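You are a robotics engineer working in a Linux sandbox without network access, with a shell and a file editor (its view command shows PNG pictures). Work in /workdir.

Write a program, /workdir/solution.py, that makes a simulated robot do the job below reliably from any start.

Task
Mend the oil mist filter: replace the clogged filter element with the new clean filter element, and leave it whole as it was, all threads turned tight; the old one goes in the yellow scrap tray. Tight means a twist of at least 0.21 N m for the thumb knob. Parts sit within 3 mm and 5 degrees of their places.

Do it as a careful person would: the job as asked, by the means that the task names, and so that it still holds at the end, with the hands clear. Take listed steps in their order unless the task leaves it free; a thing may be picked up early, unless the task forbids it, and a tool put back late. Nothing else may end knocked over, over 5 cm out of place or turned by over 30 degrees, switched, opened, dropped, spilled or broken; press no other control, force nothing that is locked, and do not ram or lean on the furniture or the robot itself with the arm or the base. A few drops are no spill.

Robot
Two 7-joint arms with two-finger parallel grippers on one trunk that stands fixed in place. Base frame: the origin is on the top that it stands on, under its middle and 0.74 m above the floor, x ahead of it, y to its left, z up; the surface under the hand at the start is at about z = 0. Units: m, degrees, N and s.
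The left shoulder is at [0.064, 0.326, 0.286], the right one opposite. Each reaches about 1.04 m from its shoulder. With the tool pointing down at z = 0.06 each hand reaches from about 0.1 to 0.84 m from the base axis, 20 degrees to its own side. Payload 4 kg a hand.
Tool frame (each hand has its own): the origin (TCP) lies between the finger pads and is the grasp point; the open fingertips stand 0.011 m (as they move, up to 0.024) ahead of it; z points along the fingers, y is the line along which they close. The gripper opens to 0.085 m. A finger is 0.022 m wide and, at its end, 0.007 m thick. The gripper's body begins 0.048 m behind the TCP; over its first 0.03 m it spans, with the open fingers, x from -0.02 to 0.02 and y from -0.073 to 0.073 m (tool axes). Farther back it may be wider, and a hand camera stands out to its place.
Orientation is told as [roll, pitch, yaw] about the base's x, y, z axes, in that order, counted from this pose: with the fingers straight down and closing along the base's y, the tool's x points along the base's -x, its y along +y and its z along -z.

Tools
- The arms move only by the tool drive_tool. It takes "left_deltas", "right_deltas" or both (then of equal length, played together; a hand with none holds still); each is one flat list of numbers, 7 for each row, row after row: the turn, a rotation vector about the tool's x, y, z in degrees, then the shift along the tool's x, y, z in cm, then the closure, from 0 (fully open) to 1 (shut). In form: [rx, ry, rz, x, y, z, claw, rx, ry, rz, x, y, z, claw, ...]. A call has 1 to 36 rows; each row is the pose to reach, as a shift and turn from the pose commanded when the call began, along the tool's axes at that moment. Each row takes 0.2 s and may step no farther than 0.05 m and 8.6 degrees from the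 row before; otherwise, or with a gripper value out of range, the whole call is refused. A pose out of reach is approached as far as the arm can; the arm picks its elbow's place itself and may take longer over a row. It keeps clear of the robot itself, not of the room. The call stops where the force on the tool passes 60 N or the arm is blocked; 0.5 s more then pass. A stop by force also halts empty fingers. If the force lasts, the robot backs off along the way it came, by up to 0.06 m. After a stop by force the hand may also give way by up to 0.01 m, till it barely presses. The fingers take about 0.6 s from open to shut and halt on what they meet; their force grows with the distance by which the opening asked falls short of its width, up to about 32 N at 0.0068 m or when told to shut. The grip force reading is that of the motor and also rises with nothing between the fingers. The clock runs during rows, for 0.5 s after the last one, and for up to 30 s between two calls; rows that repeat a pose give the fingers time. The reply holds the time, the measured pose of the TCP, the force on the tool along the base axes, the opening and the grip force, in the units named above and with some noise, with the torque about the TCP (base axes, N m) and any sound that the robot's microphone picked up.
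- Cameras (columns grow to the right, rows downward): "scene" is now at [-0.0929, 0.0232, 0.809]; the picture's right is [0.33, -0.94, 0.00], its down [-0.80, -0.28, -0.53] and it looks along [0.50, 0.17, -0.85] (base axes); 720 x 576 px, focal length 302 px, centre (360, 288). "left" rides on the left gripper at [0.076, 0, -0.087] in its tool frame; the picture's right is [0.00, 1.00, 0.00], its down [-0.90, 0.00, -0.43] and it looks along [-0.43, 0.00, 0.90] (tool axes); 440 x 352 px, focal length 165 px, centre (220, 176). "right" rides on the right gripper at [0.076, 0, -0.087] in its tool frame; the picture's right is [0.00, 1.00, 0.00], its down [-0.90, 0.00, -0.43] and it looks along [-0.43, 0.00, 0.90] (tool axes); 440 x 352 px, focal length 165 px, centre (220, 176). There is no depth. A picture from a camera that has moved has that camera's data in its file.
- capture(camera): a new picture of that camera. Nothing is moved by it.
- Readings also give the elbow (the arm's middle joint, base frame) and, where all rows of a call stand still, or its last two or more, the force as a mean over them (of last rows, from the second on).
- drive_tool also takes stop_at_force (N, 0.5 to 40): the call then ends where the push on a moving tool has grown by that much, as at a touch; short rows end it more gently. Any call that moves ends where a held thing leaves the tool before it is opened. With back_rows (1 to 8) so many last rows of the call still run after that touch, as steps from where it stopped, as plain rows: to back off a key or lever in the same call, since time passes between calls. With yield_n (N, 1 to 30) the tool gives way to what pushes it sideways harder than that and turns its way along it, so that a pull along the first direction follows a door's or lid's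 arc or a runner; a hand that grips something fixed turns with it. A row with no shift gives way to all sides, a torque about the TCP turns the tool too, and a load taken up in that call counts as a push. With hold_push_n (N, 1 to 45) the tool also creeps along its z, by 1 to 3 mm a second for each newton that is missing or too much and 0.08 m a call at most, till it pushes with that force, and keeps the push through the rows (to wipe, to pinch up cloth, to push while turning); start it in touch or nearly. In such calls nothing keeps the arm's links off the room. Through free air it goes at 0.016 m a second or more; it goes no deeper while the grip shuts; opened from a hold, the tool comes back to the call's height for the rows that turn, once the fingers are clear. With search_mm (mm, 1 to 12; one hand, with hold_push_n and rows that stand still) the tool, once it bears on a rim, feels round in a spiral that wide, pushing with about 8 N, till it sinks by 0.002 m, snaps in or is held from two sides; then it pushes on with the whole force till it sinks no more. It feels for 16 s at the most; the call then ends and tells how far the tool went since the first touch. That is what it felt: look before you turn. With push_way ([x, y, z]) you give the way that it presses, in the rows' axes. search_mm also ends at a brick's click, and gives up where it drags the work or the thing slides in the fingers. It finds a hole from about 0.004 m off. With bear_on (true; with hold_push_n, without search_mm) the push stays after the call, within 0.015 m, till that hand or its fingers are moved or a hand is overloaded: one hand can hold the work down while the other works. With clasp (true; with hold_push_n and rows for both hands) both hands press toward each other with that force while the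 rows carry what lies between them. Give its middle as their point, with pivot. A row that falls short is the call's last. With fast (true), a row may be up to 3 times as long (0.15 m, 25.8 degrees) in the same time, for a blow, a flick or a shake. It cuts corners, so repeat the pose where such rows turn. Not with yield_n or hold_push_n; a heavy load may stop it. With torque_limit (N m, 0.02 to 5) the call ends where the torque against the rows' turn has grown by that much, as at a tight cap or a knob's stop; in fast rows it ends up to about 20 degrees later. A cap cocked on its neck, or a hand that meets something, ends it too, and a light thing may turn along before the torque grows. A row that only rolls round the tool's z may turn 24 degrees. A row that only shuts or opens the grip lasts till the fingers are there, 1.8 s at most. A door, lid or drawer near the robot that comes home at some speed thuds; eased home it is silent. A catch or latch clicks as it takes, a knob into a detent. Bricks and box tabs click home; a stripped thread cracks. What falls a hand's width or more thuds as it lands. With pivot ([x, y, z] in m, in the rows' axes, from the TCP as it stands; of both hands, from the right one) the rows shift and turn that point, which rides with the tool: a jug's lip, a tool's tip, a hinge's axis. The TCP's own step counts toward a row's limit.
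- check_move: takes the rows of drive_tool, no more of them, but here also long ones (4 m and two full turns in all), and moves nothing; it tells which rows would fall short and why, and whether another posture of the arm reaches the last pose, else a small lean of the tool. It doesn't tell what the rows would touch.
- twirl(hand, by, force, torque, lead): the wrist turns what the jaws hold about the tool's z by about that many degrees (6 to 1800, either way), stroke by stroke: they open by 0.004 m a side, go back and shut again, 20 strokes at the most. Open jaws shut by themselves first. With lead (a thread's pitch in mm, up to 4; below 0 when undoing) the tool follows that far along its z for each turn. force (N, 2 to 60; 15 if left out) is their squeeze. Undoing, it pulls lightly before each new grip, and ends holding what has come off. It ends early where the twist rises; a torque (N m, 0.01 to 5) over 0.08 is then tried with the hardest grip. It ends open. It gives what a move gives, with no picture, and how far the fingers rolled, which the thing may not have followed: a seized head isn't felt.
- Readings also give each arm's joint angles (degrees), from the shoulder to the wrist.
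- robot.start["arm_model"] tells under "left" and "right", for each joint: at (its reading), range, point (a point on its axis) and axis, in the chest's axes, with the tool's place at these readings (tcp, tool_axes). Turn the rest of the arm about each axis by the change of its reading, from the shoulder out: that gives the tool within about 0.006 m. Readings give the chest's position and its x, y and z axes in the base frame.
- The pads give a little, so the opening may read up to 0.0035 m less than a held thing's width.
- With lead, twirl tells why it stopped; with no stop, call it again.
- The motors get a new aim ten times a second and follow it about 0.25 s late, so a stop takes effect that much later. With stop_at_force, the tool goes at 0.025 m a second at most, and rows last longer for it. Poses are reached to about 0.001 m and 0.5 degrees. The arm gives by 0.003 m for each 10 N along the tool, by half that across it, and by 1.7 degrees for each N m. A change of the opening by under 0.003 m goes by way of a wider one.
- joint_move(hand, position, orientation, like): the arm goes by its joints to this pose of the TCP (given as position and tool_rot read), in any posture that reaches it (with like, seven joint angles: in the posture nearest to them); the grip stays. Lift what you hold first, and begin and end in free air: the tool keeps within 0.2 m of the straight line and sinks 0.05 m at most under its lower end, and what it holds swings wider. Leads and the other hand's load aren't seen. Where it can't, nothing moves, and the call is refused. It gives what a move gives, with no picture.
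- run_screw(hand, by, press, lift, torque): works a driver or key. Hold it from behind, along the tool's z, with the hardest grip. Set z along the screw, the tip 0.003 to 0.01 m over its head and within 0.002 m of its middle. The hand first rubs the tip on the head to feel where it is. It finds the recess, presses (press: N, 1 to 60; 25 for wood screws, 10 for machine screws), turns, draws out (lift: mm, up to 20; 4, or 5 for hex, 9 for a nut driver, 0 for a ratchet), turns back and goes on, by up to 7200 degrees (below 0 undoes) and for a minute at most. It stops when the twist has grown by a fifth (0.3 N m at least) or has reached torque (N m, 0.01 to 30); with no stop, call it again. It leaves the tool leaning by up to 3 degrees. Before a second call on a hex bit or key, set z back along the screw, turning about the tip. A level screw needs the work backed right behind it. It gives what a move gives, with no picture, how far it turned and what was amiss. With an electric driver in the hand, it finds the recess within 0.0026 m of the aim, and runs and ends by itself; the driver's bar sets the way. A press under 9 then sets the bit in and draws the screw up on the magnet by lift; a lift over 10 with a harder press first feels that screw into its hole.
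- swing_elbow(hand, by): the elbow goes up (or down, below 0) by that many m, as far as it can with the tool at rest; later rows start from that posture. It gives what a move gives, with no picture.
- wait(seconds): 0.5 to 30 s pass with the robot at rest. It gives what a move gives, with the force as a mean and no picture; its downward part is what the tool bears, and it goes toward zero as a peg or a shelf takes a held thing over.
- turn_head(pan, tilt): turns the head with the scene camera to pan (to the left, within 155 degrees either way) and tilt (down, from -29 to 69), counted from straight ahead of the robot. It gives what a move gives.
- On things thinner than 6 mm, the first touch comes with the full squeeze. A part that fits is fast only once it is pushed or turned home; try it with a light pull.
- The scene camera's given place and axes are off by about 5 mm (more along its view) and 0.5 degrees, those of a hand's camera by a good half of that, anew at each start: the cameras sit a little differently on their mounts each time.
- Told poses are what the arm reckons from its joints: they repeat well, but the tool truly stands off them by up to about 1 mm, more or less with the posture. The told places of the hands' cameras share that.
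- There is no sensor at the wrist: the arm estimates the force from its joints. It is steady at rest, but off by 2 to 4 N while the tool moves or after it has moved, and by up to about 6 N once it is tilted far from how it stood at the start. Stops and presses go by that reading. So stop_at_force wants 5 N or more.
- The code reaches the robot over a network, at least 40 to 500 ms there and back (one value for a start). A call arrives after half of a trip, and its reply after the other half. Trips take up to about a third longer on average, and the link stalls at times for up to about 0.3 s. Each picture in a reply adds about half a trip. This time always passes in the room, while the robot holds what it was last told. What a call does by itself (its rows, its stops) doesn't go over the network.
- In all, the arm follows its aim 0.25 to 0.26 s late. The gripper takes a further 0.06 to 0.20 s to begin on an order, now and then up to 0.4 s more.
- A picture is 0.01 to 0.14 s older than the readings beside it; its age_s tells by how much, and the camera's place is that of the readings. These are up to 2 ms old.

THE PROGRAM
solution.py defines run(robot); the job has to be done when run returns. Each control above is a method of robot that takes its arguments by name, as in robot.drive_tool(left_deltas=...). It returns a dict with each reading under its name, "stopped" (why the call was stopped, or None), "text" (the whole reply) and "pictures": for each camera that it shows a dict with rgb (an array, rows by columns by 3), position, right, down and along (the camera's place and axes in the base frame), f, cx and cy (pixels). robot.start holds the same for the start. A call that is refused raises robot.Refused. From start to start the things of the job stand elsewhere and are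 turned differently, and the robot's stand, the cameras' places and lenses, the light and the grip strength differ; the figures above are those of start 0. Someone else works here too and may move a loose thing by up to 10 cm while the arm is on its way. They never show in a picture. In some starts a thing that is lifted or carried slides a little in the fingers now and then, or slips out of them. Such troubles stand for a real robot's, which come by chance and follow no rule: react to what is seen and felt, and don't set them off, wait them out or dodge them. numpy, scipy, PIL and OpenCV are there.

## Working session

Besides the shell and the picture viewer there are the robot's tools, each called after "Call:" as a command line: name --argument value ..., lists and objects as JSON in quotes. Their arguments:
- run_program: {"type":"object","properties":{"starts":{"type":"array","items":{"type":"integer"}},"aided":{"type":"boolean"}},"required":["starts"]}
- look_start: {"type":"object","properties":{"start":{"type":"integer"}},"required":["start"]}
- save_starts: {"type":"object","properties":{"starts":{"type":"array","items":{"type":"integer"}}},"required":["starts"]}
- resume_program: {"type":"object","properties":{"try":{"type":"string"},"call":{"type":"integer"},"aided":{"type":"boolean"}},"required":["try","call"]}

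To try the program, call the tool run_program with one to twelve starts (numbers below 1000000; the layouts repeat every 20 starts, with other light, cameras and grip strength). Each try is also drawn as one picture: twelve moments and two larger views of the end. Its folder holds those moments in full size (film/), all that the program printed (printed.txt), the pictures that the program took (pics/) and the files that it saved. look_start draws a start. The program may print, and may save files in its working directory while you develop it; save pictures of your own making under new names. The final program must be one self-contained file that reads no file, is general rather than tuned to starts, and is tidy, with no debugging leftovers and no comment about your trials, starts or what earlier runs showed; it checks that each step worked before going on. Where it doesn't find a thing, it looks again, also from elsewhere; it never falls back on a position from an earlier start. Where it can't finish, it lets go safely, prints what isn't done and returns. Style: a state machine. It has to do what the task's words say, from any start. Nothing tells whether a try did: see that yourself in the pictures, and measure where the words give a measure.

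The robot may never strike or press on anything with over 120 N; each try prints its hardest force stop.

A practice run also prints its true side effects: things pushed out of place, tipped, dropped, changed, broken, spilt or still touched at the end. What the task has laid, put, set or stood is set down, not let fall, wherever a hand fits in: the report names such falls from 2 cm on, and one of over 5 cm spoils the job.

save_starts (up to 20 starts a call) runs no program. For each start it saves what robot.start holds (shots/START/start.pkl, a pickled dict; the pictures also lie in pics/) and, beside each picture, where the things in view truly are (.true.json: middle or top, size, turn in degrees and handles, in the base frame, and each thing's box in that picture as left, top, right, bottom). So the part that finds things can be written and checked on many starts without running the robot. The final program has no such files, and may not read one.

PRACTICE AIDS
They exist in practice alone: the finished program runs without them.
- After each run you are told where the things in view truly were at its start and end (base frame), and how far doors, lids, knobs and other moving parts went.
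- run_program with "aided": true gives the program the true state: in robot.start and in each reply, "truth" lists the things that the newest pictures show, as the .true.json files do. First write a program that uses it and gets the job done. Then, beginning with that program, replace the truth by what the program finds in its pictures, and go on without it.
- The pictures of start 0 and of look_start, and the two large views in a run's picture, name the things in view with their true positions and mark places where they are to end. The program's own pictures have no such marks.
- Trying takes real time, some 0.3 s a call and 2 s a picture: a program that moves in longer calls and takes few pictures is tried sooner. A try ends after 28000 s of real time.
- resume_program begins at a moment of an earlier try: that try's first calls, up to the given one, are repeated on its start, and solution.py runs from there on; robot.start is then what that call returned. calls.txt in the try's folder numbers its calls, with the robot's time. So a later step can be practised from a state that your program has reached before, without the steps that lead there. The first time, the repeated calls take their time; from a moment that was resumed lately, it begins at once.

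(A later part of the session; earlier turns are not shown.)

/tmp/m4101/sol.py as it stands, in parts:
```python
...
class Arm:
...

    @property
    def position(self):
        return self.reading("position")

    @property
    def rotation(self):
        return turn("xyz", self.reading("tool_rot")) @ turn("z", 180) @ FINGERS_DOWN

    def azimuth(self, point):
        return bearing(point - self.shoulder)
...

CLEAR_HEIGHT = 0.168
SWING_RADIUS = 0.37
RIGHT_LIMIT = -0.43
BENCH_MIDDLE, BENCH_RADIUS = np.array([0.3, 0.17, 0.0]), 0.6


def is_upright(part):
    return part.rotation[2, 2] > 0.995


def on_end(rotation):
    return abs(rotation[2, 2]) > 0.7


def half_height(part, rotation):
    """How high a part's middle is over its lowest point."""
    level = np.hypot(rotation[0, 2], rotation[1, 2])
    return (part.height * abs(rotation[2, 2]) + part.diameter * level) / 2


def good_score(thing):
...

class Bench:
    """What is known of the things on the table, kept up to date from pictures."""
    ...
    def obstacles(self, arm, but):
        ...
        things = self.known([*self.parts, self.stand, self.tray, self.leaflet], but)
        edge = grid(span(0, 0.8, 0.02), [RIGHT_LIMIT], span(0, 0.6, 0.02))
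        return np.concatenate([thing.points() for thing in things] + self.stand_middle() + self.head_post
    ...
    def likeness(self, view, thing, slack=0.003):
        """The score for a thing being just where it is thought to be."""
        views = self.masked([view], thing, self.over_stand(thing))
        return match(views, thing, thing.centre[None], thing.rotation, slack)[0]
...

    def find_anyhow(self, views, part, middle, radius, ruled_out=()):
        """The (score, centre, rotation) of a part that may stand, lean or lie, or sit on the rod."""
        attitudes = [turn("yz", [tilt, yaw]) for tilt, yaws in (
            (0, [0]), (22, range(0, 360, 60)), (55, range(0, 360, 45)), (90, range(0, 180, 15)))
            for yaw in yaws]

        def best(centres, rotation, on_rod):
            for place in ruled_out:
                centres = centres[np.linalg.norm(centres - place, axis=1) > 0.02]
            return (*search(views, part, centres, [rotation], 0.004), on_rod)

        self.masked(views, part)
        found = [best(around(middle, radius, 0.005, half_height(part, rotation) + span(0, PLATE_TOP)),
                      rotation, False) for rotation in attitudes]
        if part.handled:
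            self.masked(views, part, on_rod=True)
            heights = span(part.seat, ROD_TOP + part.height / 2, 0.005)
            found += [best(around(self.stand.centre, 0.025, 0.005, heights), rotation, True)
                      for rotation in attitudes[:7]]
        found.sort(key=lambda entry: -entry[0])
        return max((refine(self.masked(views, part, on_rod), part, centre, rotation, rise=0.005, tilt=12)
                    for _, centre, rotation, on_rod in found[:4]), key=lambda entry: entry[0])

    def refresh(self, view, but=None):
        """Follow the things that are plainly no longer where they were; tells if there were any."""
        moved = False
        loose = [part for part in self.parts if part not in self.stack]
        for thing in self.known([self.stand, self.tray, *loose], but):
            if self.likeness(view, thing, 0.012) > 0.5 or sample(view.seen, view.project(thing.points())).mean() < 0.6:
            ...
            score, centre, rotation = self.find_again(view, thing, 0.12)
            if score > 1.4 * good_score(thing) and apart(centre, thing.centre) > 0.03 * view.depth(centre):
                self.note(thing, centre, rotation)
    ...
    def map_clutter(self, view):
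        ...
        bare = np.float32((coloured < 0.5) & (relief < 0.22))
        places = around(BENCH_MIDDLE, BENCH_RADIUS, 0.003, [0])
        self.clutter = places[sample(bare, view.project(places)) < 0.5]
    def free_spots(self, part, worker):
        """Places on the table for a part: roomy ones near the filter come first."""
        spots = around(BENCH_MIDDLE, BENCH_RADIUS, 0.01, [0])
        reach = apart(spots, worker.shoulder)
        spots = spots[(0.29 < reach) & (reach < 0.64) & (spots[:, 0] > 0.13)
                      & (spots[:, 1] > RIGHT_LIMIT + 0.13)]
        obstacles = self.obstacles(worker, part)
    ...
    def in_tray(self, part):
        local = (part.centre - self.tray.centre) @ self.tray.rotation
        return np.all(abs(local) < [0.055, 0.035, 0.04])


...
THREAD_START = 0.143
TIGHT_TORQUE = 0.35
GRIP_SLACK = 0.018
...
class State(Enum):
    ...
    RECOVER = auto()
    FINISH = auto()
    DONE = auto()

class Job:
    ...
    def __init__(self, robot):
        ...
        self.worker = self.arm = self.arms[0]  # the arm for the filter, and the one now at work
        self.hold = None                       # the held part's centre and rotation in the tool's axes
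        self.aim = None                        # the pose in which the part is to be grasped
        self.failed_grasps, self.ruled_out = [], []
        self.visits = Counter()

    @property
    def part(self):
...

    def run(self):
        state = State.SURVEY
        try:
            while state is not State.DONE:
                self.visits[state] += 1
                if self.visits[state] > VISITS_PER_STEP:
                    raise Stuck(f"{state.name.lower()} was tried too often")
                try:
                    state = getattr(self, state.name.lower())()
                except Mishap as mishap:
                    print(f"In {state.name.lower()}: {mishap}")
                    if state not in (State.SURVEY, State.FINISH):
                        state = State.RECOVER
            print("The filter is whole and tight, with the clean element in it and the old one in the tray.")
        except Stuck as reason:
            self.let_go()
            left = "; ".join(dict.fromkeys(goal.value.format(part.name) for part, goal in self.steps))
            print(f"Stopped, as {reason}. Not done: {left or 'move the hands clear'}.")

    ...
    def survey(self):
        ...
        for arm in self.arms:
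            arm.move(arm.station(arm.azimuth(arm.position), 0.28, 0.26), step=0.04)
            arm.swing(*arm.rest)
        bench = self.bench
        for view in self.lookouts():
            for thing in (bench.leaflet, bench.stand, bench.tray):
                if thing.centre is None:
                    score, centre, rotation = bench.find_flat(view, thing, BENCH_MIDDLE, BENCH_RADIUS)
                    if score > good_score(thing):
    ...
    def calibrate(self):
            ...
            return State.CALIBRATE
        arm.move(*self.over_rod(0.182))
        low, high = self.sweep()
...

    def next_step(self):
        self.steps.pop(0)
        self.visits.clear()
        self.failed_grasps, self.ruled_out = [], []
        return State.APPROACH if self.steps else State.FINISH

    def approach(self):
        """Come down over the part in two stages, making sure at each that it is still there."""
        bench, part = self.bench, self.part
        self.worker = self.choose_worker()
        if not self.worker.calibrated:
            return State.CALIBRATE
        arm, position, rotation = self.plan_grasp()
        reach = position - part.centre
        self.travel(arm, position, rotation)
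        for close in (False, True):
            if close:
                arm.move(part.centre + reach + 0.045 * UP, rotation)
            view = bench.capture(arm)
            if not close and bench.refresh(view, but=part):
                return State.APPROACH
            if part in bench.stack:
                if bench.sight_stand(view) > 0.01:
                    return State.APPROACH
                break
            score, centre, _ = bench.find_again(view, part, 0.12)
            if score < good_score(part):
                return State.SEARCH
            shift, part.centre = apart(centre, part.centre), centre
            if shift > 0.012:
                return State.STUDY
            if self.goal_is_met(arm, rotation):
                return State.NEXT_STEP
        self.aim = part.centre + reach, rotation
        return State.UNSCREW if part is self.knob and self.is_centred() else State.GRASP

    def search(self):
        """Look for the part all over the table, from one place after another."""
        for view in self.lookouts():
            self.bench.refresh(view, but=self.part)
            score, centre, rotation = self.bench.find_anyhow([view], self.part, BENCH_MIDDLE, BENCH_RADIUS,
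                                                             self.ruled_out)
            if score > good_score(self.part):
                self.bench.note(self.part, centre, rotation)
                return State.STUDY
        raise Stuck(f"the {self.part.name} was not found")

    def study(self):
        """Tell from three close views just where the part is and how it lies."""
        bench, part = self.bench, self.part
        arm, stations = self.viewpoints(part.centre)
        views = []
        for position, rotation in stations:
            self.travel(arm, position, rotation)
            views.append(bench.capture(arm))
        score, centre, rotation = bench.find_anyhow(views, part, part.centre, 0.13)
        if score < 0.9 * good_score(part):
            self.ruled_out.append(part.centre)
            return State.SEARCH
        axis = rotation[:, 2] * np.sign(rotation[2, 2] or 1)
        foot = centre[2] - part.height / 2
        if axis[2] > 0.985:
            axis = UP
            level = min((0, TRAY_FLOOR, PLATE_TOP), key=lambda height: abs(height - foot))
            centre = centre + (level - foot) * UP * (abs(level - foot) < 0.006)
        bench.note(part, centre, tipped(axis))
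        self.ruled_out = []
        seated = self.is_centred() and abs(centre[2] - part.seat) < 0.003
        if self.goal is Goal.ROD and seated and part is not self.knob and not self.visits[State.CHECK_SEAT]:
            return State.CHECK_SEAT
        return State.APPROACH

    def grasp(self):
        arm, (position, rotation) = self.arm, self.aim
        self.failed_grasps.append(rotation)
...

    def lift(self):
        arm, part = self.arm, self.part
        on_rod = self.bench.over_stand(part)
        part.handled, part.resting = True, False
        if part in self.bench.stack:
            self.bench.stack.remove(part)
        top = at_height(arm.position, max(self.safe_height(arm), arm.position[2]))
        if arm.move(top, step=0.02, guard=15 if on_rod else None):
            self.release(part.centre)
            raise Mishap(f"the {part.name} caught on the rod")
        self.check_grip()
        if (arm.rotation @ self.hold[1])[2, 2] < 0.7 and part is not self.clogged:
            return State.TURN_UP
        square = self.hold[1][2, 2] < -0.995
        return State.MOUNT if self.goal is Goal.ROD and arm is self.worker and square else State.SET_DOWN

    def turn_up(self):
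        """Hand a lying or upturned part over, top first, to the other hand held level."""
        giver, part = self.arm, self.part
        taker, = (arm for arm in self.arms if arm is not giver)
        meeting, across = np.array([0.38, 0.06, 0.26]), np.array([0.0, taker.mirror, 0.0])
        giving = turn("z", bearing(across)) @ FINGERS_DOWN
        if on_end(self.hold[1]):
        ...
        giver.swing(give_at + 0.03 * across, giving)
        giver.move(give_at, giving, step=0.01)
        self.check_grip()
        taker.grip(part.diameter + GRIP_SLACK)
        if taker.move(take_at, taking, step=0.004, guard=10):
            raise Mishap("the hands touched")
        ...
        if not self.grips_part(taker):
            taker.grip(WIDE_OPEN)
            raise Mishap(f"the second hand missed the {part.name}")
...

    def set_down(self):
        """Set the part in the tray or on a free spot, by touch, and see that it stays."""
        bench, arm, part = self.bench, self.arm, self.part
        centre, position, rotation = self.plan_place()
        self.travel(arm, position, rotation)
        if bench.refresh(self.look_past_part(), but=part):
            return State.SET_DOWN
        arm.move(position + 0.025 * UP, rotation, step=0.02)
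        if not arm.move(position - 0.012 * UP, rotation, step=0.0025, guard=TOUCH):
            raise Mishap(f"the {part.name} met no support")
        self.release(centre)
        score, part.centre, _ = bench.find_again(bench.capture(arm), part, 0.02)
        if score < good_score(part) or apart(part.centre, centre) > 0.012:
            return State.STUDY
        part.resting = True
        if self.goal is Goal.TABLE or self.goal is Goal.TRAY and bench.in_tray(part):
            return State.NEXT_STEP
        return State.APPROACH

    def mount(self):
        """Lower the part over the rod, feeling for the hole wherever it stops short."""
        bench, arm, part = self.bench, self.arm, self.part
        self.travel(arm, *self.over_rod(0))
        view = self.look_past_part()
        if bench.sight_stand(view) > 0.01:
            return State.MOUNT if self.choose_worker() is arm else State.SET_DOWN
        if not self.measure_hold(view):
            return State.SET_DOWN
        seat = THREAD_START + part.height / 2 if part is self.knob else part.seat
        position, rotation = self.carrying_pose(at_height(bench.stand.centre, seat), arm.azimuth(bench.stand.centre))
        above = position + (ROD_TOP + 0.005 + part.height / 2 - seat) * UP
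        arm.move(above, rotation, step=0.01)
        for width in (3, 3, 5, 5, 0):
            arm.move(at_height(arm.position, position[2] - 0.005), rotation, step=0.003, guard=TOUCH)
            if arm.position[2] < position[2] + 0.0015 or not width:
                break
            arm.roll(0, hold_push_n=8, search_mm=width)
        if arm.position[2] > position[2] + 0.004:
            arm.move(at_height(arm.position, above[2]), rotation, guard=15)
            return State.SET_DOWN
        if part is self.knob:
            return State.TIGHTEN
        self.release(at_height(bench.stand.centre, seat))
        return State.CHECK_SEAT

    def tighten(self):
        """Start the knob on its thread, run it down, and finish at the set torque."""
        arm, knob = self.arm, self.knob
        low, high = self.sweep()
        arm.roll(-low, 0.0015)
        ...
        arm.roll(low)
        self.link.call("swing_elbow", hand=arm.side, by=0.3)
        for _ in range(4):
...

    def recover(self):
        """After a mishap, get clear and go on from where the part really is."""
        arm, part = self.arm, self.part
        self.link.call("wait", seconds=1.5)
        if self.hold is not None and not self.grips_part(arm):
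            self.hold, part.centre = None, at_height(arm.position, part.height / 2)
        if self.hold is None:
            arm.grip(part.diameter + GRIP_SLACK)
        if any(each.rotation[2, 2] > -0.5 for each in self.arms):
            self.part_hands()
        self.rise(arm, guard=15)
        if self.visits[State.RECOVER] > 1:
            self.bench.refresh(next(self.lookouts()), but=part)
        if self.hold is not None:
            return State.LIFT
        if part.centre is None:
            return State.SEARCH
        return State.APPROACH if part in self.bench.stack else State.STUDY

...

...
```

View /workdir/v/a.png

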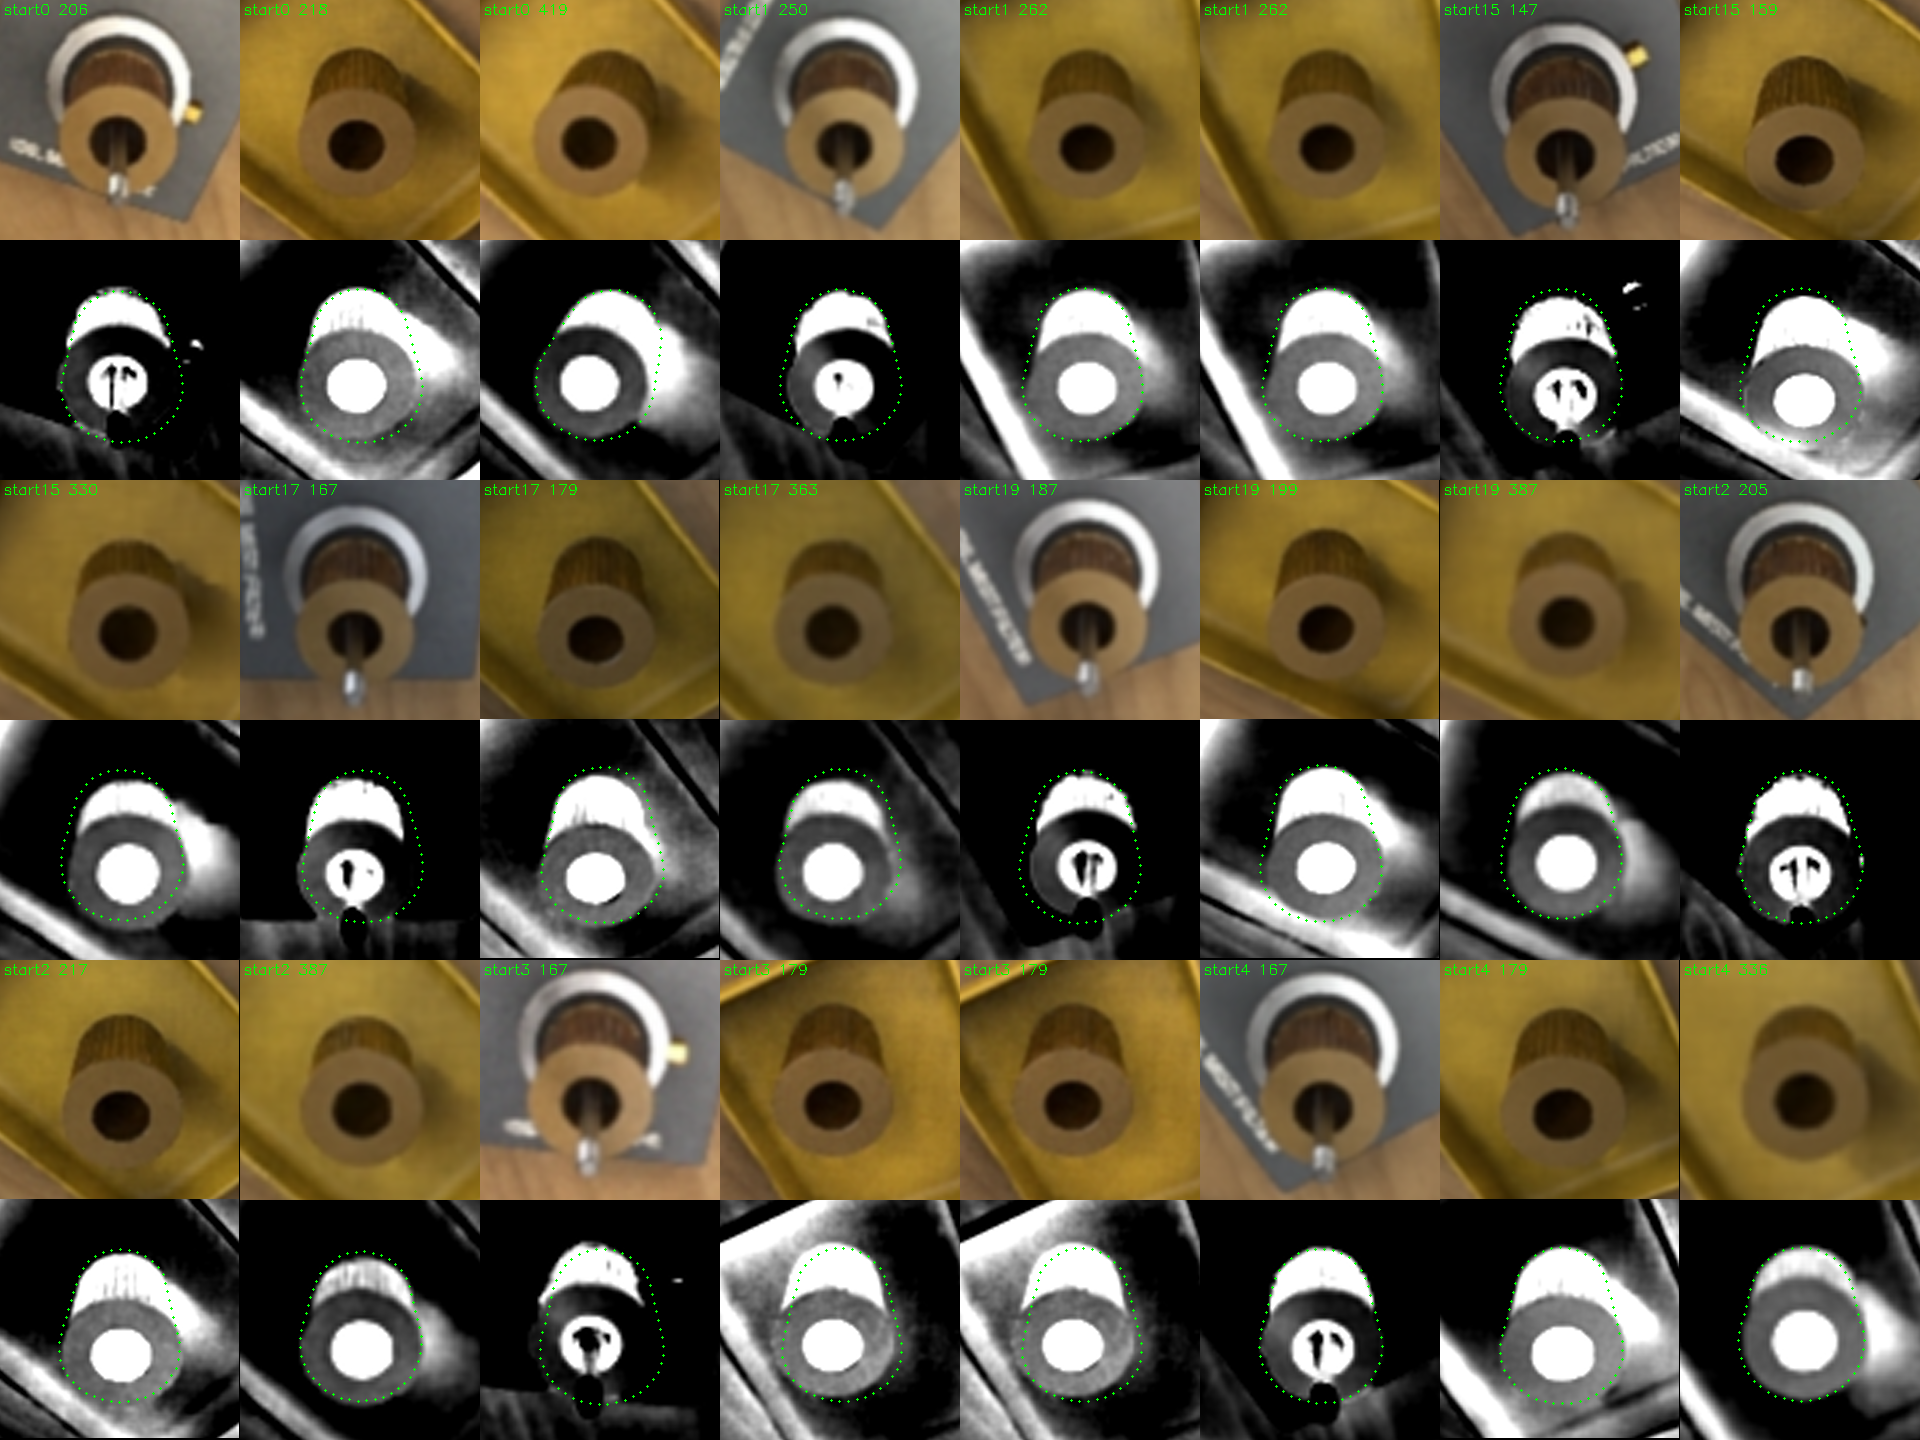

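```bash
cd /workdir; mkdir -p old; cp -r src old/src010; cat > dev/ed1.py <<'EOF'
import re
def sub(path, pairs):
    s=open(path).read()
    for a,b in pairs:
        assert s.count(a)==1,(path,s.count(a),a)
        s=s.replace(a,b)
    open(path,'w').write(s)
def meth(path,name,text,indent='    '):
    """replace a whole function or method"""
    s=open(path).read()
    m=re.search(rf'^{indent}def {name}\(.*?\n(?=\n*(?:{indent}[^ \n]|[^ \n])|\Z)',s,re.S|re.M)
    assert m,name
    open(path,'w').write(s[:m.start()]+text.lstrip('\n')+s[m.end():])
A,B,C='/workdir/src/a_see.py','/workdir/src/b_arm.py','/workdir/src/c_job.py'
EOF
cat > /tmp/e.py <<'EOF'
import sys;sys.path.insert(0,'/workdir/dev')
from ed1 import *
sub(A,[('''def grid(xs, ys, zs):''','''def on_end(rotation):
    return abs(rotation[2, 2]) > 0.7


def grid(xs, ys, zs):'''),
('''PLATE_TOP = 0.016
''','''BENCH_CORNERS = np.array([[-0.08, -0.43], [0.78, 0.77]])
PLATE_TOP = 0.016
'''),
('''        return self.cloud @ self.rotation.T + self.centre

''','''        return self.cloud @ self.rotation.T + self.centre

    def looks(self, rotation):
        """The colour and the corners of the patch by which it is known in this attitude."""
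        return self.colour, self.corners

'''),
('''def make_parts():''','''class CloggedElement(Part):
    """Its caps have the colour of the table, so on end it is known by its dark bore."""

    def looks(self, rotation):
        if on_end(rotation):
            return "black", lathe((np.sign(rotation[2, 2]) * self.height / 2, 0.02))
        return super().looks(rotation)


def make_parts():'''),
('Part("clogged filter','CloggedElement("clogged filter'),
('''            "brown": ramp(cooler, 0.4, 0.1) * ramp(lighter, 0.0, -0.6),
''','''            "brown": ramp(cooler, 0.4, 0.1) * ramp(lighter, 0.0, -0.6),
            "black": ramp(cooler, 0.6, 0.2) * ramp(lighter, -0.65, -1.15),
'''),
('''    total = 0
    for view in views:
        corners = view.project(centres[:, None] + thing.corners @ rotation.T)
        points, normals, _ = outline(corners, 28, 16)
''','''    colour, corners = thing.looks(rotation)
    total = 0
    for view in views:
        points, normals, _ = outline(view.project(centres[:, None] + corners @ rotation.T), 28, 16)
'''),
('border(view, thing.colour, points - margin','border(view, colour, points - margin'),
('sample(view.maps[thing.colour], 0.6','sample(view.maps[colour], 0.6'),
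('''    promise = 0
''','''    colour, corners = thing.looks(rotations[0])
    middles = centres + rotations[0] @ corners.mean(0)
    promise = 0
'''),
('np.ptp(thing.corners[:, 0])','np.ptp(corners[:, 0])'),
('patches = view.maps[thing.colour]','patches = view.maps[colour]'),
('sample(standing_out, view.project(centres))','sample(standing_out, view.project(middles))'),
('''    def pose(changes):
''','''    colour, corners = thing.looks(rotation)

    def pose(changes):
'''),
('[(view, thing.colour, thing.corners @ attitude.T + place)','[(view, colour, corners @ attitude.T + place)'),
])
meth(A,'around','''
def around(centre, radius, step, heights):
    """A grid of places over the bench, within a square about this centre."""
    xs, ys = np.clip([centre[:2] - radius, centre[:2] + radius], *BENCH_CORNERS).T
    return grid(span(*xs, step), span(*ys, step), heights)
''','')

meth(B,'drive','''
    def drive(self, steps, **options):
        """Play rows of turn and shift in the tool's axes; gives why it stopped, if it did."""
        closure = np.clip(1 - self.opening / WIDE_OPEN, 0, 1)
        rows = np.concatenate([[*step[:3], *100 * step[3:], closure] for step in steps])
        reply = self.link.call("drive_tool", **{f"{self.side}_deltas": rows.tolist()}, **options)
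        if "left the tool" in (reply["stopped"] or ""):
            raise Mishap("a part left the fingers")
        return reply["stopped"]

    def step_to(self, position, rotation):
        return np.r_[to_rotvec(self.rotation.T @ rotation), (position - self.position) @ self.rotation]
''')
meth(B,'move','''
    def move(self, position, rotation=None, step=0.01, guard=None):
        """Go straight to a pose. With a guard force, stop at a touch and tell if there was one."""
        rotation = self.rotation if rotation is None else rotation
        options = {} if guard is None else {"stop_at_force": guard}
        for _ in range(2):
            whole = self.step_to(position, rotation)
            count = max(np.linalg.norm(whole[:3]) / TURN_STEP, np.linalg.norm(whole[3:]) / step)
            stopped = self.drive(in_steps(whole, np.clip(count, 1, 36)), **options)
            if stopped and guard is not None:
                return True
            if stopped:
                raise Mishap(f"the {self.side} arm was stopped: {stopped}")
            if self.is_at(position):
                return False
        raise Mishap(f"the {self.side} arm fell short of its aim")

    def is_at(self, position):
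        return np.linalg.norm(position - self.position) < 0.0025

    def route(self, position, rotation, radius):
        """Close poses that lead there on an arc round the shoulder, no wider than this radius."""
        def polar(point, axes):
            lean = to_rotvec(facing(bearing(axes[:, 0])).T @ axes)
            return [self.azimuth(point), apart(point, self.shoulder), point[2], self.twist(point, axes), *lean]

        stops = np.repeat([polar(self.position, self.rotation), polar(position, rotation)], 2, axis=0)
        stops[1:3, 1] = np.minimum(stops[1:3, 1], radius)
        poses = []
        for here, there in zip(stops, stops[1:]):
            change = there - here
            length = np.linalg.norm([np.radians(change[0]) * max(here[1], there[1]), *change[1:3]])
            angle = np.linalg.norm([change[0] + change[3], *change[4:]])
            for azimuth, reach, z, twist, *lean in here + in_steps(change, max(length / 0.03, angle / TURN_STEP)):
                poses.append((self.station(azimuth, reach, z), facing(azimuth + twist) @ from_rotvec(lean)))
        return poses

    def follow(self, poses):
        """Go through close poses, a few at a time, keeping the elbow up."""
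        self.raise_elbow()
        for first in range(0, len(poses), 12):
            stopped = self.drive([self.step_to(*pose) for pose in poses[first:first + 12]])
            if stopped:
                raise Mishap(f"the {self.side} arm was stopped: {stopped}")
            self.raise_elbow()
        if poses and not self.is_at(poses[-1][0]):
            self.move(*poses[-1])

    def raise_elbow(self, swivel=35):
        if abs(self.reading("joint angles")[2]) > swivel:
            self.link.call("swing_elbow", hand=self.side, by=0.3)
''')
meth(B,'roll','''
    def roll(self, angle, advance=0.0, **options):
        """Roll about the tool's z, going so far along it."""
        return self.drive(in_steps(np.r_[angle * UP, advance * UP], max(2, abs(angle) / 20)), **options)
''')
sub(B,[('self.drive(np.zeros(3), np.zeros(3), 1)','self.drive([np.zeros(6)])'),
('TOUCH = 5.0\n','TURN_STEP = 7.0\nTOUCH = 5.0\n'),
('0.25), turn("z", rest_azimuth) @ FINGERS_DOWN','0.25), facing(rest_azimuth)'),
('''def finger_reach(''','''def facing(heading):
    """The tool's rotation with the fingers down and the camera on this side."""
    return turn("z", heading) @ FINGERS_DOWN


def in_steps(whole, count):
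    return np.linspace(0, whole, int(np.ceil(count)) + 1)[1:]


def finger_reach(''')])
EOF
python /tmp/e.py; grep -n "swing_elbow" runs/010_start0/log.txt | head -2; grep -h "swing" runs/010_start*/log.txt | cut -c1-250 | head -5
```

```text
388    R swing by=0.3 -> t 696 [0.2571, 0.0864, 0.1626] [0.3, 0.2, -115.3] F [1.6, 0.7, -0.4] Tz 0.11 w 0.0435 j3 -9  ['right hand out of reach, approached as far as the arm can: row 1']
319    R swing by=0.3 -> t 550 [0.3333, 0.0586, 0.1637] [0.1, 0.1, -125.1] F [0.7, 1.3, 0.4] Tz 0.0 w 0.0431 j3 -9  ['right hand out of reach, approached as far as the arm can: row 1']
352    R swing by=0.3 -> t 672 [0.2267, 0.171, 0.1631] [-0.3, 0.0, -108.7] F [0.0, 0.4, -0.6] Tz 0.01 w 0.0429 j3 -7  ['right hand out of reach, approached as far as the arm can: row 1']
376    R swing by=0.3 -> t 771 [0.2473, 0.0832, 0.1619] [0.0, 0.3, -114.1] F [-1.1, -1.4, 1.5] Tz -0.09 w 0.0436 j3 -9  ['right hand out of reach, approached as far as the arm can: row 1']
376    R swing by=0.3 -> t 643 [0.1931, 0.115, 0.1631] [0.1, -0.1, -106.8] F [0.1, 0.7, 0.1] Tz -0.11 w 0.0432 j3 -26  ['right hand out of reach, approached as far as the arm can: row 1']
```

```bash
cd /workdir; cat > /tmp/e.py <<'EOF'
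import sys;sys.path.insert(0,'/workdir/dev')
from ed1 import *
s=open(C).read()
i=s.index('CLEAR_HEIGHT = ');j=s.index('class Bench')
s=s[:i]+'''CLEAR_HEIGHT = 0.168
GOOD_SCORE, PLAIN_SCORE = 0.42, 0.6


def is_upright(part):
    return part.rotation[2, 2] > 0.995


def half_height(part, rotation):
    """How high a part's middle is over its lowest point."""
    level = np.hypot(rotation[0, 2], rotation[1, 2])
    return (part.height * abs(rotation[2, 2]) + part.diameter * level) / 2


def in_sight(view):
    """The middle and the radius of the stretch of bench that a camera shows well."""
    return view.position, 1.1 * view.position[2]


'''+s[j:]
s=s.replace('1.4 * good_score(thing)','PLAIN_SCORE')
s=re.sub(r'good_score\([a-z.]*\)','GOOD_SCORE',s)
open(C,'w').write(s)
sub(C,[('[RIGHT_LIMIT], span','BENCH_CORNERS[:1, 1], span'),
('around(BENCH_MIDDLE, BENCH_RADIUS, 0.003, [0])','around(*in_sight(view), 0.003, [0])'),
('around(BENCH_MIDDLE, BENCH_RADIUS, 0.01, [0])','around(worker.shoulder, 0.64, 0.01, [0])'),
('RIGHT_LIMIT + 0.13','BENCH_CORNERS[0, 1] + 0.13'),
('thing, BENCH_MIDDLE, BENCH_RADIUS)','thing, *in_sight(view))'),
('''        return np.all(abs(local) < [0.055, 0.035, 0.04])
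''','''        return np.all(abs(local) < [0.058, 0.04, 0.04])

    def out_of_the_way(self, part):
        others = self.known([*self.parts, self.tray], part)
        return (apart(part.centre, self.stand.centre) > 0.1
                and all(apart(part.centre, other.centre) > 0.065 for other in others))
'''),
('    FINISH = auto()\n','    GIVE_UP = auto()\n    FINISH = auto()\n'),
('TIGHT_TORQUE = 0.35','TIGHT_TORQUE = 0.4'),
('''        self.aim = None                        # the pose in which the part is to be grasped
        self.failed_grasps, self.ruled_out = [], []
''','''        self.aim = None                        # the pose in which the part is to be grasped
        self.part, self.goal = self.steps[0]
        self.width = self.part.diameter        # how wide the part is between the fingers
        self.failed_grasps, self.failed_spots, self.ruled_out = [], [], []
'''),
('''    @property
    def part(self):
        return self.steps[0][0]

    @property
    def goal(self):
        return self.steps[0][1]

''',''),
('0.28, 0.26), step=0.04)','0.28, 0.26), step=0.03)'),
('arm.move(*self.over_rod(0.182))','arm.move(*self.over_rod(0.182), step=0.02)'),
])
meth(C,'find_anyhow','''
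    def find_anyhow(self, views, part, middle, radius, ruled_out=()):
        """The (score, centre, rotation) of a part that may stand, lean or lie, or sit on something."""
        attitudes = [turn("yz", [tilt, yaw]) for tilt, yaws in (
            (0, [0]), (22, range(0, 360, 60)), (55, range(0, 360, 45)), (90, range(0, 180, 15)))
            for yaw in yaws]

        def best(centres, rotation, perched):
            for place in ruled_out:
                centres = centres[np.linalg.norm(centres - place, axis=1) > 0.02]
            return (*search(views, part, centres, [rotation], 0.004), perched)

        def merit(find):
            return find[0] + 0.08 * (find[2][2, 2] > 0.9999)

        self.masked(views, part)
        finds = [best(around(middle, radius, 0.005, half_height(part, rotation) + span(0, PLATE_TOP)),
                      rotation, False) for rotation in attitudes]
        if part.handled:
            self.masked(views, part, perched=True)
            perches = [around(self.stand.centre, 0.025, 0.005, span(part.seat, ROD_TOP + part.height / 2, 0.005))]
            perches += [around(other.centre, 0.02, 0.005, [other.points()[:, 2].max() + part.height / 2])
                        for other in self.known(self.parts) if other.colour != part.colour]
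            finds += [best(np.concatenate(perches), rotation, True) for rotation in attitudes[:7]]
        return max((refine(self.masked(views, part, perched), part, centre, rotation,
                           rise=0.005, tilt=12 * (rotation[2, 2] < 0.9999))
                    for _, centre, rotation, perched in sorted(finds, key=merit)[-5:]), key=merit)
''')
meth(C,'masked','''
    def masked(self, views, thing, perched=False):
        """The views with the robot left out and, unless the thing sits on them, the other things."""
        clouds = []
        if not perched:
            others = self.known([*self.parts, self.leaflet], thing)
            clouds = [other.points() for other in others] + self.stand_middle()
        if not perched and isinstance(thing, Part):
            side = grid([-0.069, 0.069], [0.061, 0.069], [0, PLATE_TOP]) @ self.stand.rotation.T
            clouds += [side @ turn("z", yaw) + self.stand.centre for yaw in range(0, 360, 90)]
        return [view.hide(clouds) for view in views]
''')
s=open(C).read().replace('on_rod=True','perched=True').replace('thing, self.over_stand(thing))','thing, is_perched(thing))')
s=s.replace('''def half_height(''','''def is_perched(thing):
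    return thing.points()[:, 2].min() > PLATE_TOP + 0.008


def half_height(''')
open(C,'w').write(s)
meth(C,'run','''
    def run(self):
        state = State.SURVEY
        while state is not State.DONE:
            name = state.name.lower()
            self.visits[state] += 1
            try:
                if self.visits[state] > VISITS_PER_STEP:
                    raise Stuck("this was tried too often")
                state = getattr(self, name)()
            except Mishap as mishap:
                print(f"In {name}: {mishap}")
                if state not in (State.SURVEY, State.FINISH):
                    state = State.RECOVER
            except Stuck as reason:
                print(f"In {name}: {reason}")
                state = State.GIVE_UP
''')
meth(C,'next_step','''
    def next_step(self):
        self.steps.pop(0)
        self.visits.clear()
        self.failed_grasps, self.failed_spots, self.ruled_out = [], [], []
        if not self.steps:
            return State.FINISH
        self.part, self.goal = self.steps[0]
        return State.APPROACH
''')
meth(C,'approach','''
    def approach(self):
        """Come down over the part in two stages, making sure at each that it is still there."""
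        bench, part = self.bench, self.part
        self.worker = self.choose_worker()
        if not self.worker.calibrated:
            return State.CALIBRATE
        arm, position, rotation, self.width = self.plan_grasp()
        reach = position - part.centre
        self.travel(arm, position, rotation)
        for close in (False, True):
            if close:
                arm.move(part.centre + reach + 0.045 * UP, rotation, step=0.015)
            view = bench.capture(arm)
            if not close and bench.refresh(view, but=part):
                return State.APPROACH
            if part in bench.stack:
                if bench.sight_stand(view) > 0.01:
                    return State.APPROACH
                break
            score, centre, _ = bench.find_again(view, part, 0.12)
            if score < GOOD_SCORE:
                return State.SEARCH if self.visits[State.STUDY] else State.STUDY
            shift, part.centre = apart(centre, part.centre), centre
            if shift > 0.012:
                return State.STUDY
            if bench.tell_way_up(view, part):
                return State.APPROACH
            if self.goal_is_met(handy=arm is self.worker and rotation[2, 2] < -0.995):
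                return State.NEXT_STEP
        self.aim = part.centre + reach, rotation
        return State.UNSCREW if part is self.knob and self.is_centred() else State.GRASP
''')
meth(C,'search','''
    def search(self):
        """Look for the part from one place after another; an early find has to be a plain one."""
        bench, part = self.bench, self.part
        finds = []
        for view in self.lookouts():
            bench.refresh(view, but=part)
            finds.append(bench.find_anyhow([view], part, *in_sight(view), self.ruled_out))
            score, centre, rotation = max(finds, key=lambda find: find[0])
            if score > (PLAIN_SCORE if len(finds) < 3 else GOOD_SCORE):
                bench.note(part, centre, rotation)
                return State.STUDY
        raise Stuck(f"the {part.name} was not found")
''')
meth(C,'study','''
    def study(self):
        """Tell from three close views just where the part is and how it lies."""
        bench, part = self.bench, self.part
        self.ruled_out.append(part.centre)
        arm, stations = self.viewpoints(part.centre)
        views = []
        for position, rotation in stations:
            self.travel(arm, position, rotation)
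            views.append(bench.capture(arm))
        if not views:
            return State.SEARCH
        score, centre, rotation = bench.find_anyhow(views, part, part.centre, 0.13)
        if score < 0.9 * GOOD_SCORE:
            return State.SEARCH
        self.ruled_out = []
        axis = rotation[:, 2] * np.sign(rotation[2, 2] or 1)
        bench.note(part, centre, tipped(axis if axis[2] < 0.985 else UP))
        if is_upright(part):
            levels = np.array([TRAY_FLOOR] if bench.in_tray(part) else [0, PLATE_TOP])
            error = min(centre[2] - part.height / 2 - levels, key=abs)
            part.centre = centre - error * UP * (abs(error) < 0.0075)
        seated = self.is_centred() and abs(centre[2] - part.seat) < 0.003
        if self.goal is Goal.ROD and seated and part is not self.knob and not self.visits[State.CHECK_SEAT]:
            return State.CHECK_SEAT
        return State.APPROACH
''')
meth(C,'lift','''
    def lift(self):
        """Take the part up, and choose by how it lies in the hand what to do with it."""
        arm, part, axis = self.arm, self.part, self.hold[1][:, 2]
        on_rod = self.bench.over_stand(part)
        part.handled, part.resting = True, False
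        if part in self.bench.stack:
            self.bench.stack.remove(part)
        top = at_height(arm.position, max(self.safe_height(arm), arm.position[2]))
        if arm.move(top, step=0.02, guard=15 if on_rod else None):
            arm.move(self.aim[0], step=0.003, guard=TOUCH)
            self.release(part.centre)
            raise Mishap(f"the {part.name} caught on the rod")
        self.check_grip()
        if axis[2] > -0.7 and abs(axis[1]) < 0.7 and part is not self.clogged:
            return State.TURN_UP
        ready = self.goal is Goal.ROD and arm is self.worker and axis[2] < -0.995
        return State.MOUNT if ready else State.SET_DOWN
''')
sub(C,[('''        taker.grip(part.diameter + GRIP_SLACK)
''','''        taker.grip(part.diameter + 2 * GRIP_SLACK)
'''),('taker.grip(WIDE_OPEN)','taker.grip(part.diameter + 2 * GRIP_SLACK)'),
('giving = turn("z", bearing(across)) @ FINGERS_DOWN','giving = facing(bearing(across))'),
('giver.move(give_at, giving, step=0.01)','giver.move(give_at, giving)'),
('rotation = turn("z", arm.azimuth(centre)) @ FINGERS_DOWN','rotation = facing(arm.azimuth(centre))'),
('turn("z", self.worker.azimuth(centre) + twist) @ FINGERS_DOWN','facing(self.worker.azimuth(centre) + twist)'),
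('self.link.call("swing_elbow", hand=arm.side, by=0.3)','arm.raise_elbow(15)'),
('half_height(self.part, self.hold[1]) - 0.004','half_height(self.part, self.hold[1]) + 0.002'),
('hand_boxes(self.part.diameter, self.part.diameter + GRIP_SLACK)','hand_boxes(self.width, min(self.width + GRIP_SLACK, WIDE_OPEN))'),
('- self.part.diameter + 0.001) < 0.0045','- self.width + 0.001) < 0.0045'),
('arm.opening = min(self.part.diameter + GRIP_SLACK, WIDE_OPEN)','arm.opening = min(self.width + GRIP_SLACK, WIDE_OPEN)'),
('(0.006 + min(self.part.height, 0.03)) * UP, rotation, step=0.01)','(0.006 + min(2 * half_height(self.part, self.part.rotation), 0.036)) * UP, rotation)'),
('''        self.hold = None
        arm.grip(part.diameter + GRIP_SLACK)
''','''        self.hold, self.failed_spots = None, []
        arm.grip(self.width + GRIP_SLACK)
'''),
('back * arm.rotation[:, 2], step=0.01)','back * arm.rotation[:, 2])'),
])
meth(C,'set_down','''
    def set_down(self):
        """Set the part in the tray or on a free spot, by touch, and see that it stays."""
        bench, arm, part = self.bench, self.arm, self.part
        centre, position, rotation = self.plan_place()
        self.failed_spots.append(centre)
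        self.travel(arm, position, rotation)
        if bench.refresh(self.look_past_part(), but=part):
            return State.SET_DOWN
        arm.move(position + 0.032 * UP, rotation, step=0.012)
        if not arm.move(position - 0.016 * UP, rotation, step=0.0025, guard=TOUCH):
            raise Mishap(f"the {part.name} met no support")
        if arm.position[2] > position[2] + 0.022:
            raise Mishap(f"something is under the {part.name}")
        self.release(centre)
        view = bench.capture(arm)
        score, part.centre, _ = bench.find_again(view, part, 0.02)
        if score < GOOD_SCORE or apart(part.centre, centre) > 0.012:
            return State.STUDY
        bench.tell_way_up(view, part)
        part.resting = True
        return State.NEXT_STEP if self.goal_is_met(handy=True) else State.APPROACH
''')
meth(C,'mount','''
    def mount(self):
        """Lower the part over the rod, feeling for the hole wherever it stops short."""
        bench, arm, part = self.bench, self.arm, self.part
        self.travel(arm, *self.over_rod(0))
        view = self.look_past_part()
        if bench.sight_stand(view) > 0.01:
            return State.MOUNT if self.choose_worker() is arm else State.SET_DOWN
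        if not self.measure_hold(view):
            return State.SET_DOWN
        seat, tolerance, widths = at_height(bench.stand.centre, part.seat), 0.003, (3, 4, 5, 0)
        if part is self.knob:
            seat[2], widths = THREAD_START + part.height / 2, (3, 0)
            tolerance = -np.inf if self.visits[State.TIGHTEN] else 0.0002
        position, rotation = self.carrying_pose(seat, arm.azimuth(seat))
        above = at_height(position, arm.position[2] - 0.006)
        arm.move(above, rotation)
        for width in widths:
            arm.move(at_height(arm.position, position[2] - 0.012), rotation, step=0.003, guard=TOUCH)
            if arm.position[2] < position[2] + tolerance or not width:
                break
            arm.roll(0, hold_push_n=8, search_mm=width)
        if arm.position[2] > position[2] + 0.004:
            self.rise(arm, guard=15)
            return State.SET_DOWN
        if part is self.knob:
            return State.TIGHTEN
        self.release(seat)
        return State.CHECK_SEAT
''')
meth(C,'recover','''
    def recover(self):
        """After a mishap, get clear and go on from where the part really is."""
        arm, part = self.arm, self.part
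        self.link.call("wait", seconds=1.5)
        if self.hold is not None and not self.grips_part(arm):
            self.hold, part.centre = None, at_height(arm.position, part.height / 2)
            self.failed_spots = []
        if self.hold is None:
            arm.grip(self.width + GRIP_SLACK)
        if any(each.rotation[2, 2] > -0.5 for each in self.arms):
            self.part_hands()
        self.rise(arm, guard=15)
        if self.visits[State.RECOVER] > 1:
            self.bench.refresh(next(self.lookouts()), but=part)
        if self.hold is not None:
            return State.SET_DOWN
        if part.centre is None or self.ruled_out:
            return State.SEARCH
        return State.APPROACH if part in self.bench.stack else State.STUDY

    def give_up(self):
        """Set down what is held, bring the hands clear and tell what is left to do."""
        if self.steps and self.goal is Goal.TRAY and self.hold is None and self.bench.in_tray(self.part):
            if not self.ruled_out:
                return State.NEXT_STEP
        for action in (self.set_down, self.lower_here, self.clear_hands):
            if self.hold is not None or action == self.clear_hands:
                try:
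                    action()
                except (Mishap, Stuck) as trouble:
                    print(f"While letting go: {trouble}")
        left = dict.fromkeys(goal.value.format(part.name) for part, goal in self.steps)
        print(f"Not done: {'; '.join(left) or 'move the hands clear'}.")
        return State.DONE
''')
meth(C,'finish','''
    def finish(self):
        self.clear_hands()
        print("The filter is whole and tight, with the clean element in it and the old one in the tray.")
        return State.DONE
''')
meth(C,'goal_is_met','''
    def goal_is_met(self, handy):
        """Whether the part may stay where it was just seen; handy if it is easy to take from there."""
        part = self.part
        if self.goal is Goal.TRAY:
            return part.resting and self.bench.in_tray(part)
        clear = part.resting or self.bench.out_of_the_way(part)
        return self.goal is Goal.TABLE and handy and clear and is_upright(part)
''')
meth(C,'grasps','''
    def grasps(self, arm):
        """The (position, rotation, width, cost) of each way to close the fingers on the part."""
        part, axis = self.part, self.part.rotation[:, 2]
        if on_end(part.rotation):
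            upward = axis * np.sign(axis[2])
            tips = part.centre + self.tip_level(part) * upward
            ways = [(tips, tipped(upward) @ turn("z", arm.azimuth(tips) + twist), part.diameter, 0)
                    for twist in range(-135, 136, 15)]
        else:
            inset = max(part.height / 2 - 0.015, 0) * (part is not self.clogged)
            ways = [(part.centre + inset * end - depth * UP, turn("z", bearing(end)), part.diameter, cost)
                    for end in (axis, -axis) for depth, cost in ((0.011, 0), (0.003, 3))]
            upward = unit(UP - axis[2] * axis)
            ways += [(part.centre, pointing(upward, np.cross(end, UP)), part.height, 7) for end in (axis, -axis)]
        for tips, frame, width, cost in ways:
            for lean in (0, -10, 10, -20, 20, -30, 30):
                rotation = frame @ FINGERS_DOWN @ turn("y", lean)
                corner = 0.011 * abs(np.sin(np.radians(lean))) * frame[:, 2]
                yield (tips + corner - finger_reach(width) * rotation[:, 2], rotation, width,
                       cost + 2 * (lean != 0) + abs(lean) / 10)
''')
meth(C,'plan_grasp','''
    def plan_grasp(self):
        """The (arm, position, rotation, width) that suit the part best."""
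        if self.part in self.bench.stack:
            return self.worker, *self.over_rod(self.grasp_height(self.part)), self.part.diameter
        options = []
        for arm in self.arms:
            obstacles = self.bench.obstacles(arm, self.part)
            detour = 3 * (arm is not self.worker) + 9 * (self.goal is Goal.TRAY and not self.bench.tray_spots(arm))
            options += [(self.awkwardness(arm, *grasp, obstacles) + cost + detour, arm, *grasp)
                        for *grasp, cost in self.grasps(arm)]
        cost, *best = min(options, key=lambda option: option[0])
        if np.isinf(cost):
            raise Stuck(f"no hand can get at the {self.part.name}")
        return best
''')
sub(C,[('''    @staticmethod
    def grasp_height(part):
        """The TCP's height for grasping an upright part by its upper end."""
        tips = part.centre[2] + max(0.002 - part.height / 2, part.height / 2 - 0.024)
        return tips + finger_reach(part.diameter)
''','''    @staticmethod
    def tip_level(part):
        """How high the fingertips are over the middle of a part that is held by its upper end."""
        return max(0.002 - part.height / 2, part.height / 2 - 0.024)

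    def grasp_height(self, part):
        return part.centre[2] + self.tip_level(part) + finger_reach(part.diameter)
'''),
('def awkwardness(self, arm, position, rotation, obstacles)','def awkwardness(self, arm, position, rotation, width, obstacles)'),
('hand_boxes(self.width, min(self.width + GRIP_SLACK, WIDE_OPEN))','hand_boxes(width, min(width + GRIP_SLACK, WIDE_OPEN))'),
('self.awkwardness(arm, *pose, obstacles)','self.awkwardness(arm, *pose, self.width, obstacles)'),
('''        return centre - rotation @ offset, rotation
''','''        position = centre - rotation @ offset
        foot = centre[2] - half_height(self.part, rotation @ attitude)
        tips = position[2] + finger_reach(self.width) * rotation[2, 2] - 0.011 * abs(rotation[2, 0])
        return position + max(foot + 0.0005 - tips, 0) * UP, rotation
'''),
('''        for spot in spots[:300]:
''','''        for failed in self.failed_spots:
            spots = [spot for spot in spots if apart(spot, failed) > (0.015 if spot[2] else 0.05)]
        for spot in spots[:300]:
'''),
('''        _, arm, poses = max(plans, key=lambda plan: plan[0] if plan[2] else -np.inf)
        if not poses:
            raise Stuck(f"no hand can get near the {self.part.name}")
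        return arm, poses
''','''        return max(plans, key=lambda plan: plan[0] if plan[2] else -np.inf)[1:]
'''),
('self.safe_height(arm)), guard=guard)','self.safe_height(arm)), step=0.03, guard=guard)'),
('''    def travel(self''','''    def clear_hands(self):
        for arm in self.arms:
            self.send_to_rest(arm)

    def travel(self'''),
])
meth(C,'pass_over','''
    def pass_over(self, arm, position, rotation):
        """Go round the shoulder to high over a pose, drawing the hand in as far as the way needs."""
        self.rise(arm)
        if self.hold is None or arm is not self.arm:
            arm.opening = WIDE_OPEN
        end = at_height(position, max(position[2], self.safe_height(arm)))
        obstacles = self.bench.obstacles(arm, self.part)
        obstacles = obstacles[obstacles[:, 2] > CLEAR_HEIGHT]
        routes = [arm.route(end, rotation, radius) for radius in (1, 0.5, 0.42, 0.34, 0.27)]
        arm.follow(min(routes, key=lambda poses: sum(not self.is_free(arm, *pose, obstacles) for pose in poses)))
''')
meth(C,'lookouts','''
    def lookouts(self):
        """Views of the table: from the head, from the hands at rest, then from many other places."""
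        self.clear_hands()
        self.link.call("turn_head", pan=10, tilt=64)
        yield self.bench.capture()
        yield from map(self.bench.capture, self.arms)
        right, left = self.arms
        for arm, azimuth, radius in ((right, 45, 0.35), (right, 65, 0.45), (right, 65, 0.62), (right, 45, 0.52),
                                     (right, 10, 0.55), (right, 10, 0.25), (left, -55, 0.3), (left, -10, 0.26),
                                     (left, 40, 0.26), (left, 80, 0.26), (left, 40, 0.5)):
            pose = arm.station(azimuth, radius, 0.22), facing(azimuth)
            if self.is_free(arm, *pose, self.bench.obstacles(arm, self.part)):
                self.travel(arm, *pose)
                yield self.bench.capture(arm)
''')
meth(C,'measure_hold','''
    def measure_hold(self, view):
        """See how the part sits in the fingers by now; tells whether that is well enough."""
        arm, part = self.arm, self.part
        views = self.bench.masked([view], part, perched=True)
        slid = part.centre + np.outer(span(-0.016, 0.016, 0.002), arm.rotation[:, 2])
        _, centre, _ = search(views, part, slid, [part.rotation], 0.002)
        score, centre, _ = refine(views, part, centre, part.rotation, rise=0.005)
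        slide = (centre - part.centre) @ arm.rotation * [1, 0, 1]
        slide[abs(slide) < 0.003] = 0
        if score < GOOD_SCORE:
            return False
        self.hold = self.hold[0] + slide, self.hold[1]
        return not slide.any() if part is self.knob else abs(slide[0]) < 0.005
''')
s=open(C).read();i=s.index('    def let_go');j=s.index('    def lower_here');open(C,'w').write(s[:i]+s[j:])
sub(C,[('''    def refresh(self''','''    def tell_way_up(self, view, part):
        return False

    def refresh(self''')])
EOF
python /tmp/e.py && export OMP_NUM_THREADS=1 && timeout 300 python -W ignore dev/mock.py 0 1 14
```

```text
In study: this was tried too often
Not done: put the clogged filter element in the scrap tray; fit the clean filter element on the filter; fit the seal disc on the filter; fit the filter housing on the filter; fit the charcoal disc on the filter; fit the vent hood on the filter; fit the thumb knob on the filter.
0 () FAIL 293 calls 2 jm 45 s survey calibrate search study agl set_down | approach unscrew lift set_down | agl set_down | agl set_down | agl set_down | agl set_down | agl set_down study approach search study search study search study search study search study search study search study search study search study search study search study search give_up
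In study: this was tried too often
Not done: put the clogged filter element in the scrap tray; fit the clean filter element on the filter; fit the seal disc on the filter; fit the filter housing on the filter; fit the charcoal disc on the filter; fit the vent hood on the filter; fit the thumb knob on the filter.
1 () FAIL 304 calls 6 jm 45 s survey calibrate search study agl turn_up set_down | approach unscrew lift set_down | agl set_down | agl set_down | agl set_down | agl set_down | agl set_down study approach search study search study search study search study search study search study search study search study search study search study search study search give_up
In study: this was tried too often
Not done: put the clogged filter element in the scrap tray; fit the clean filter element on the filter; fit the seal disc on the filter; fit the filter housing on the filter; fit the charcoal disc on the filter; fit the vent hood on the filter; fit the thumb knob on the filter.
14 () FAIL 318 calls 2 jm 48 s survey calibrate search study agl set_down | approach unscrew lift set_down | agl set_down | agl set_down | agl set_down | agl set_down | agl set_down study approach search study search study search study search study search study search study search study search study search study search study search study search give_up
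```

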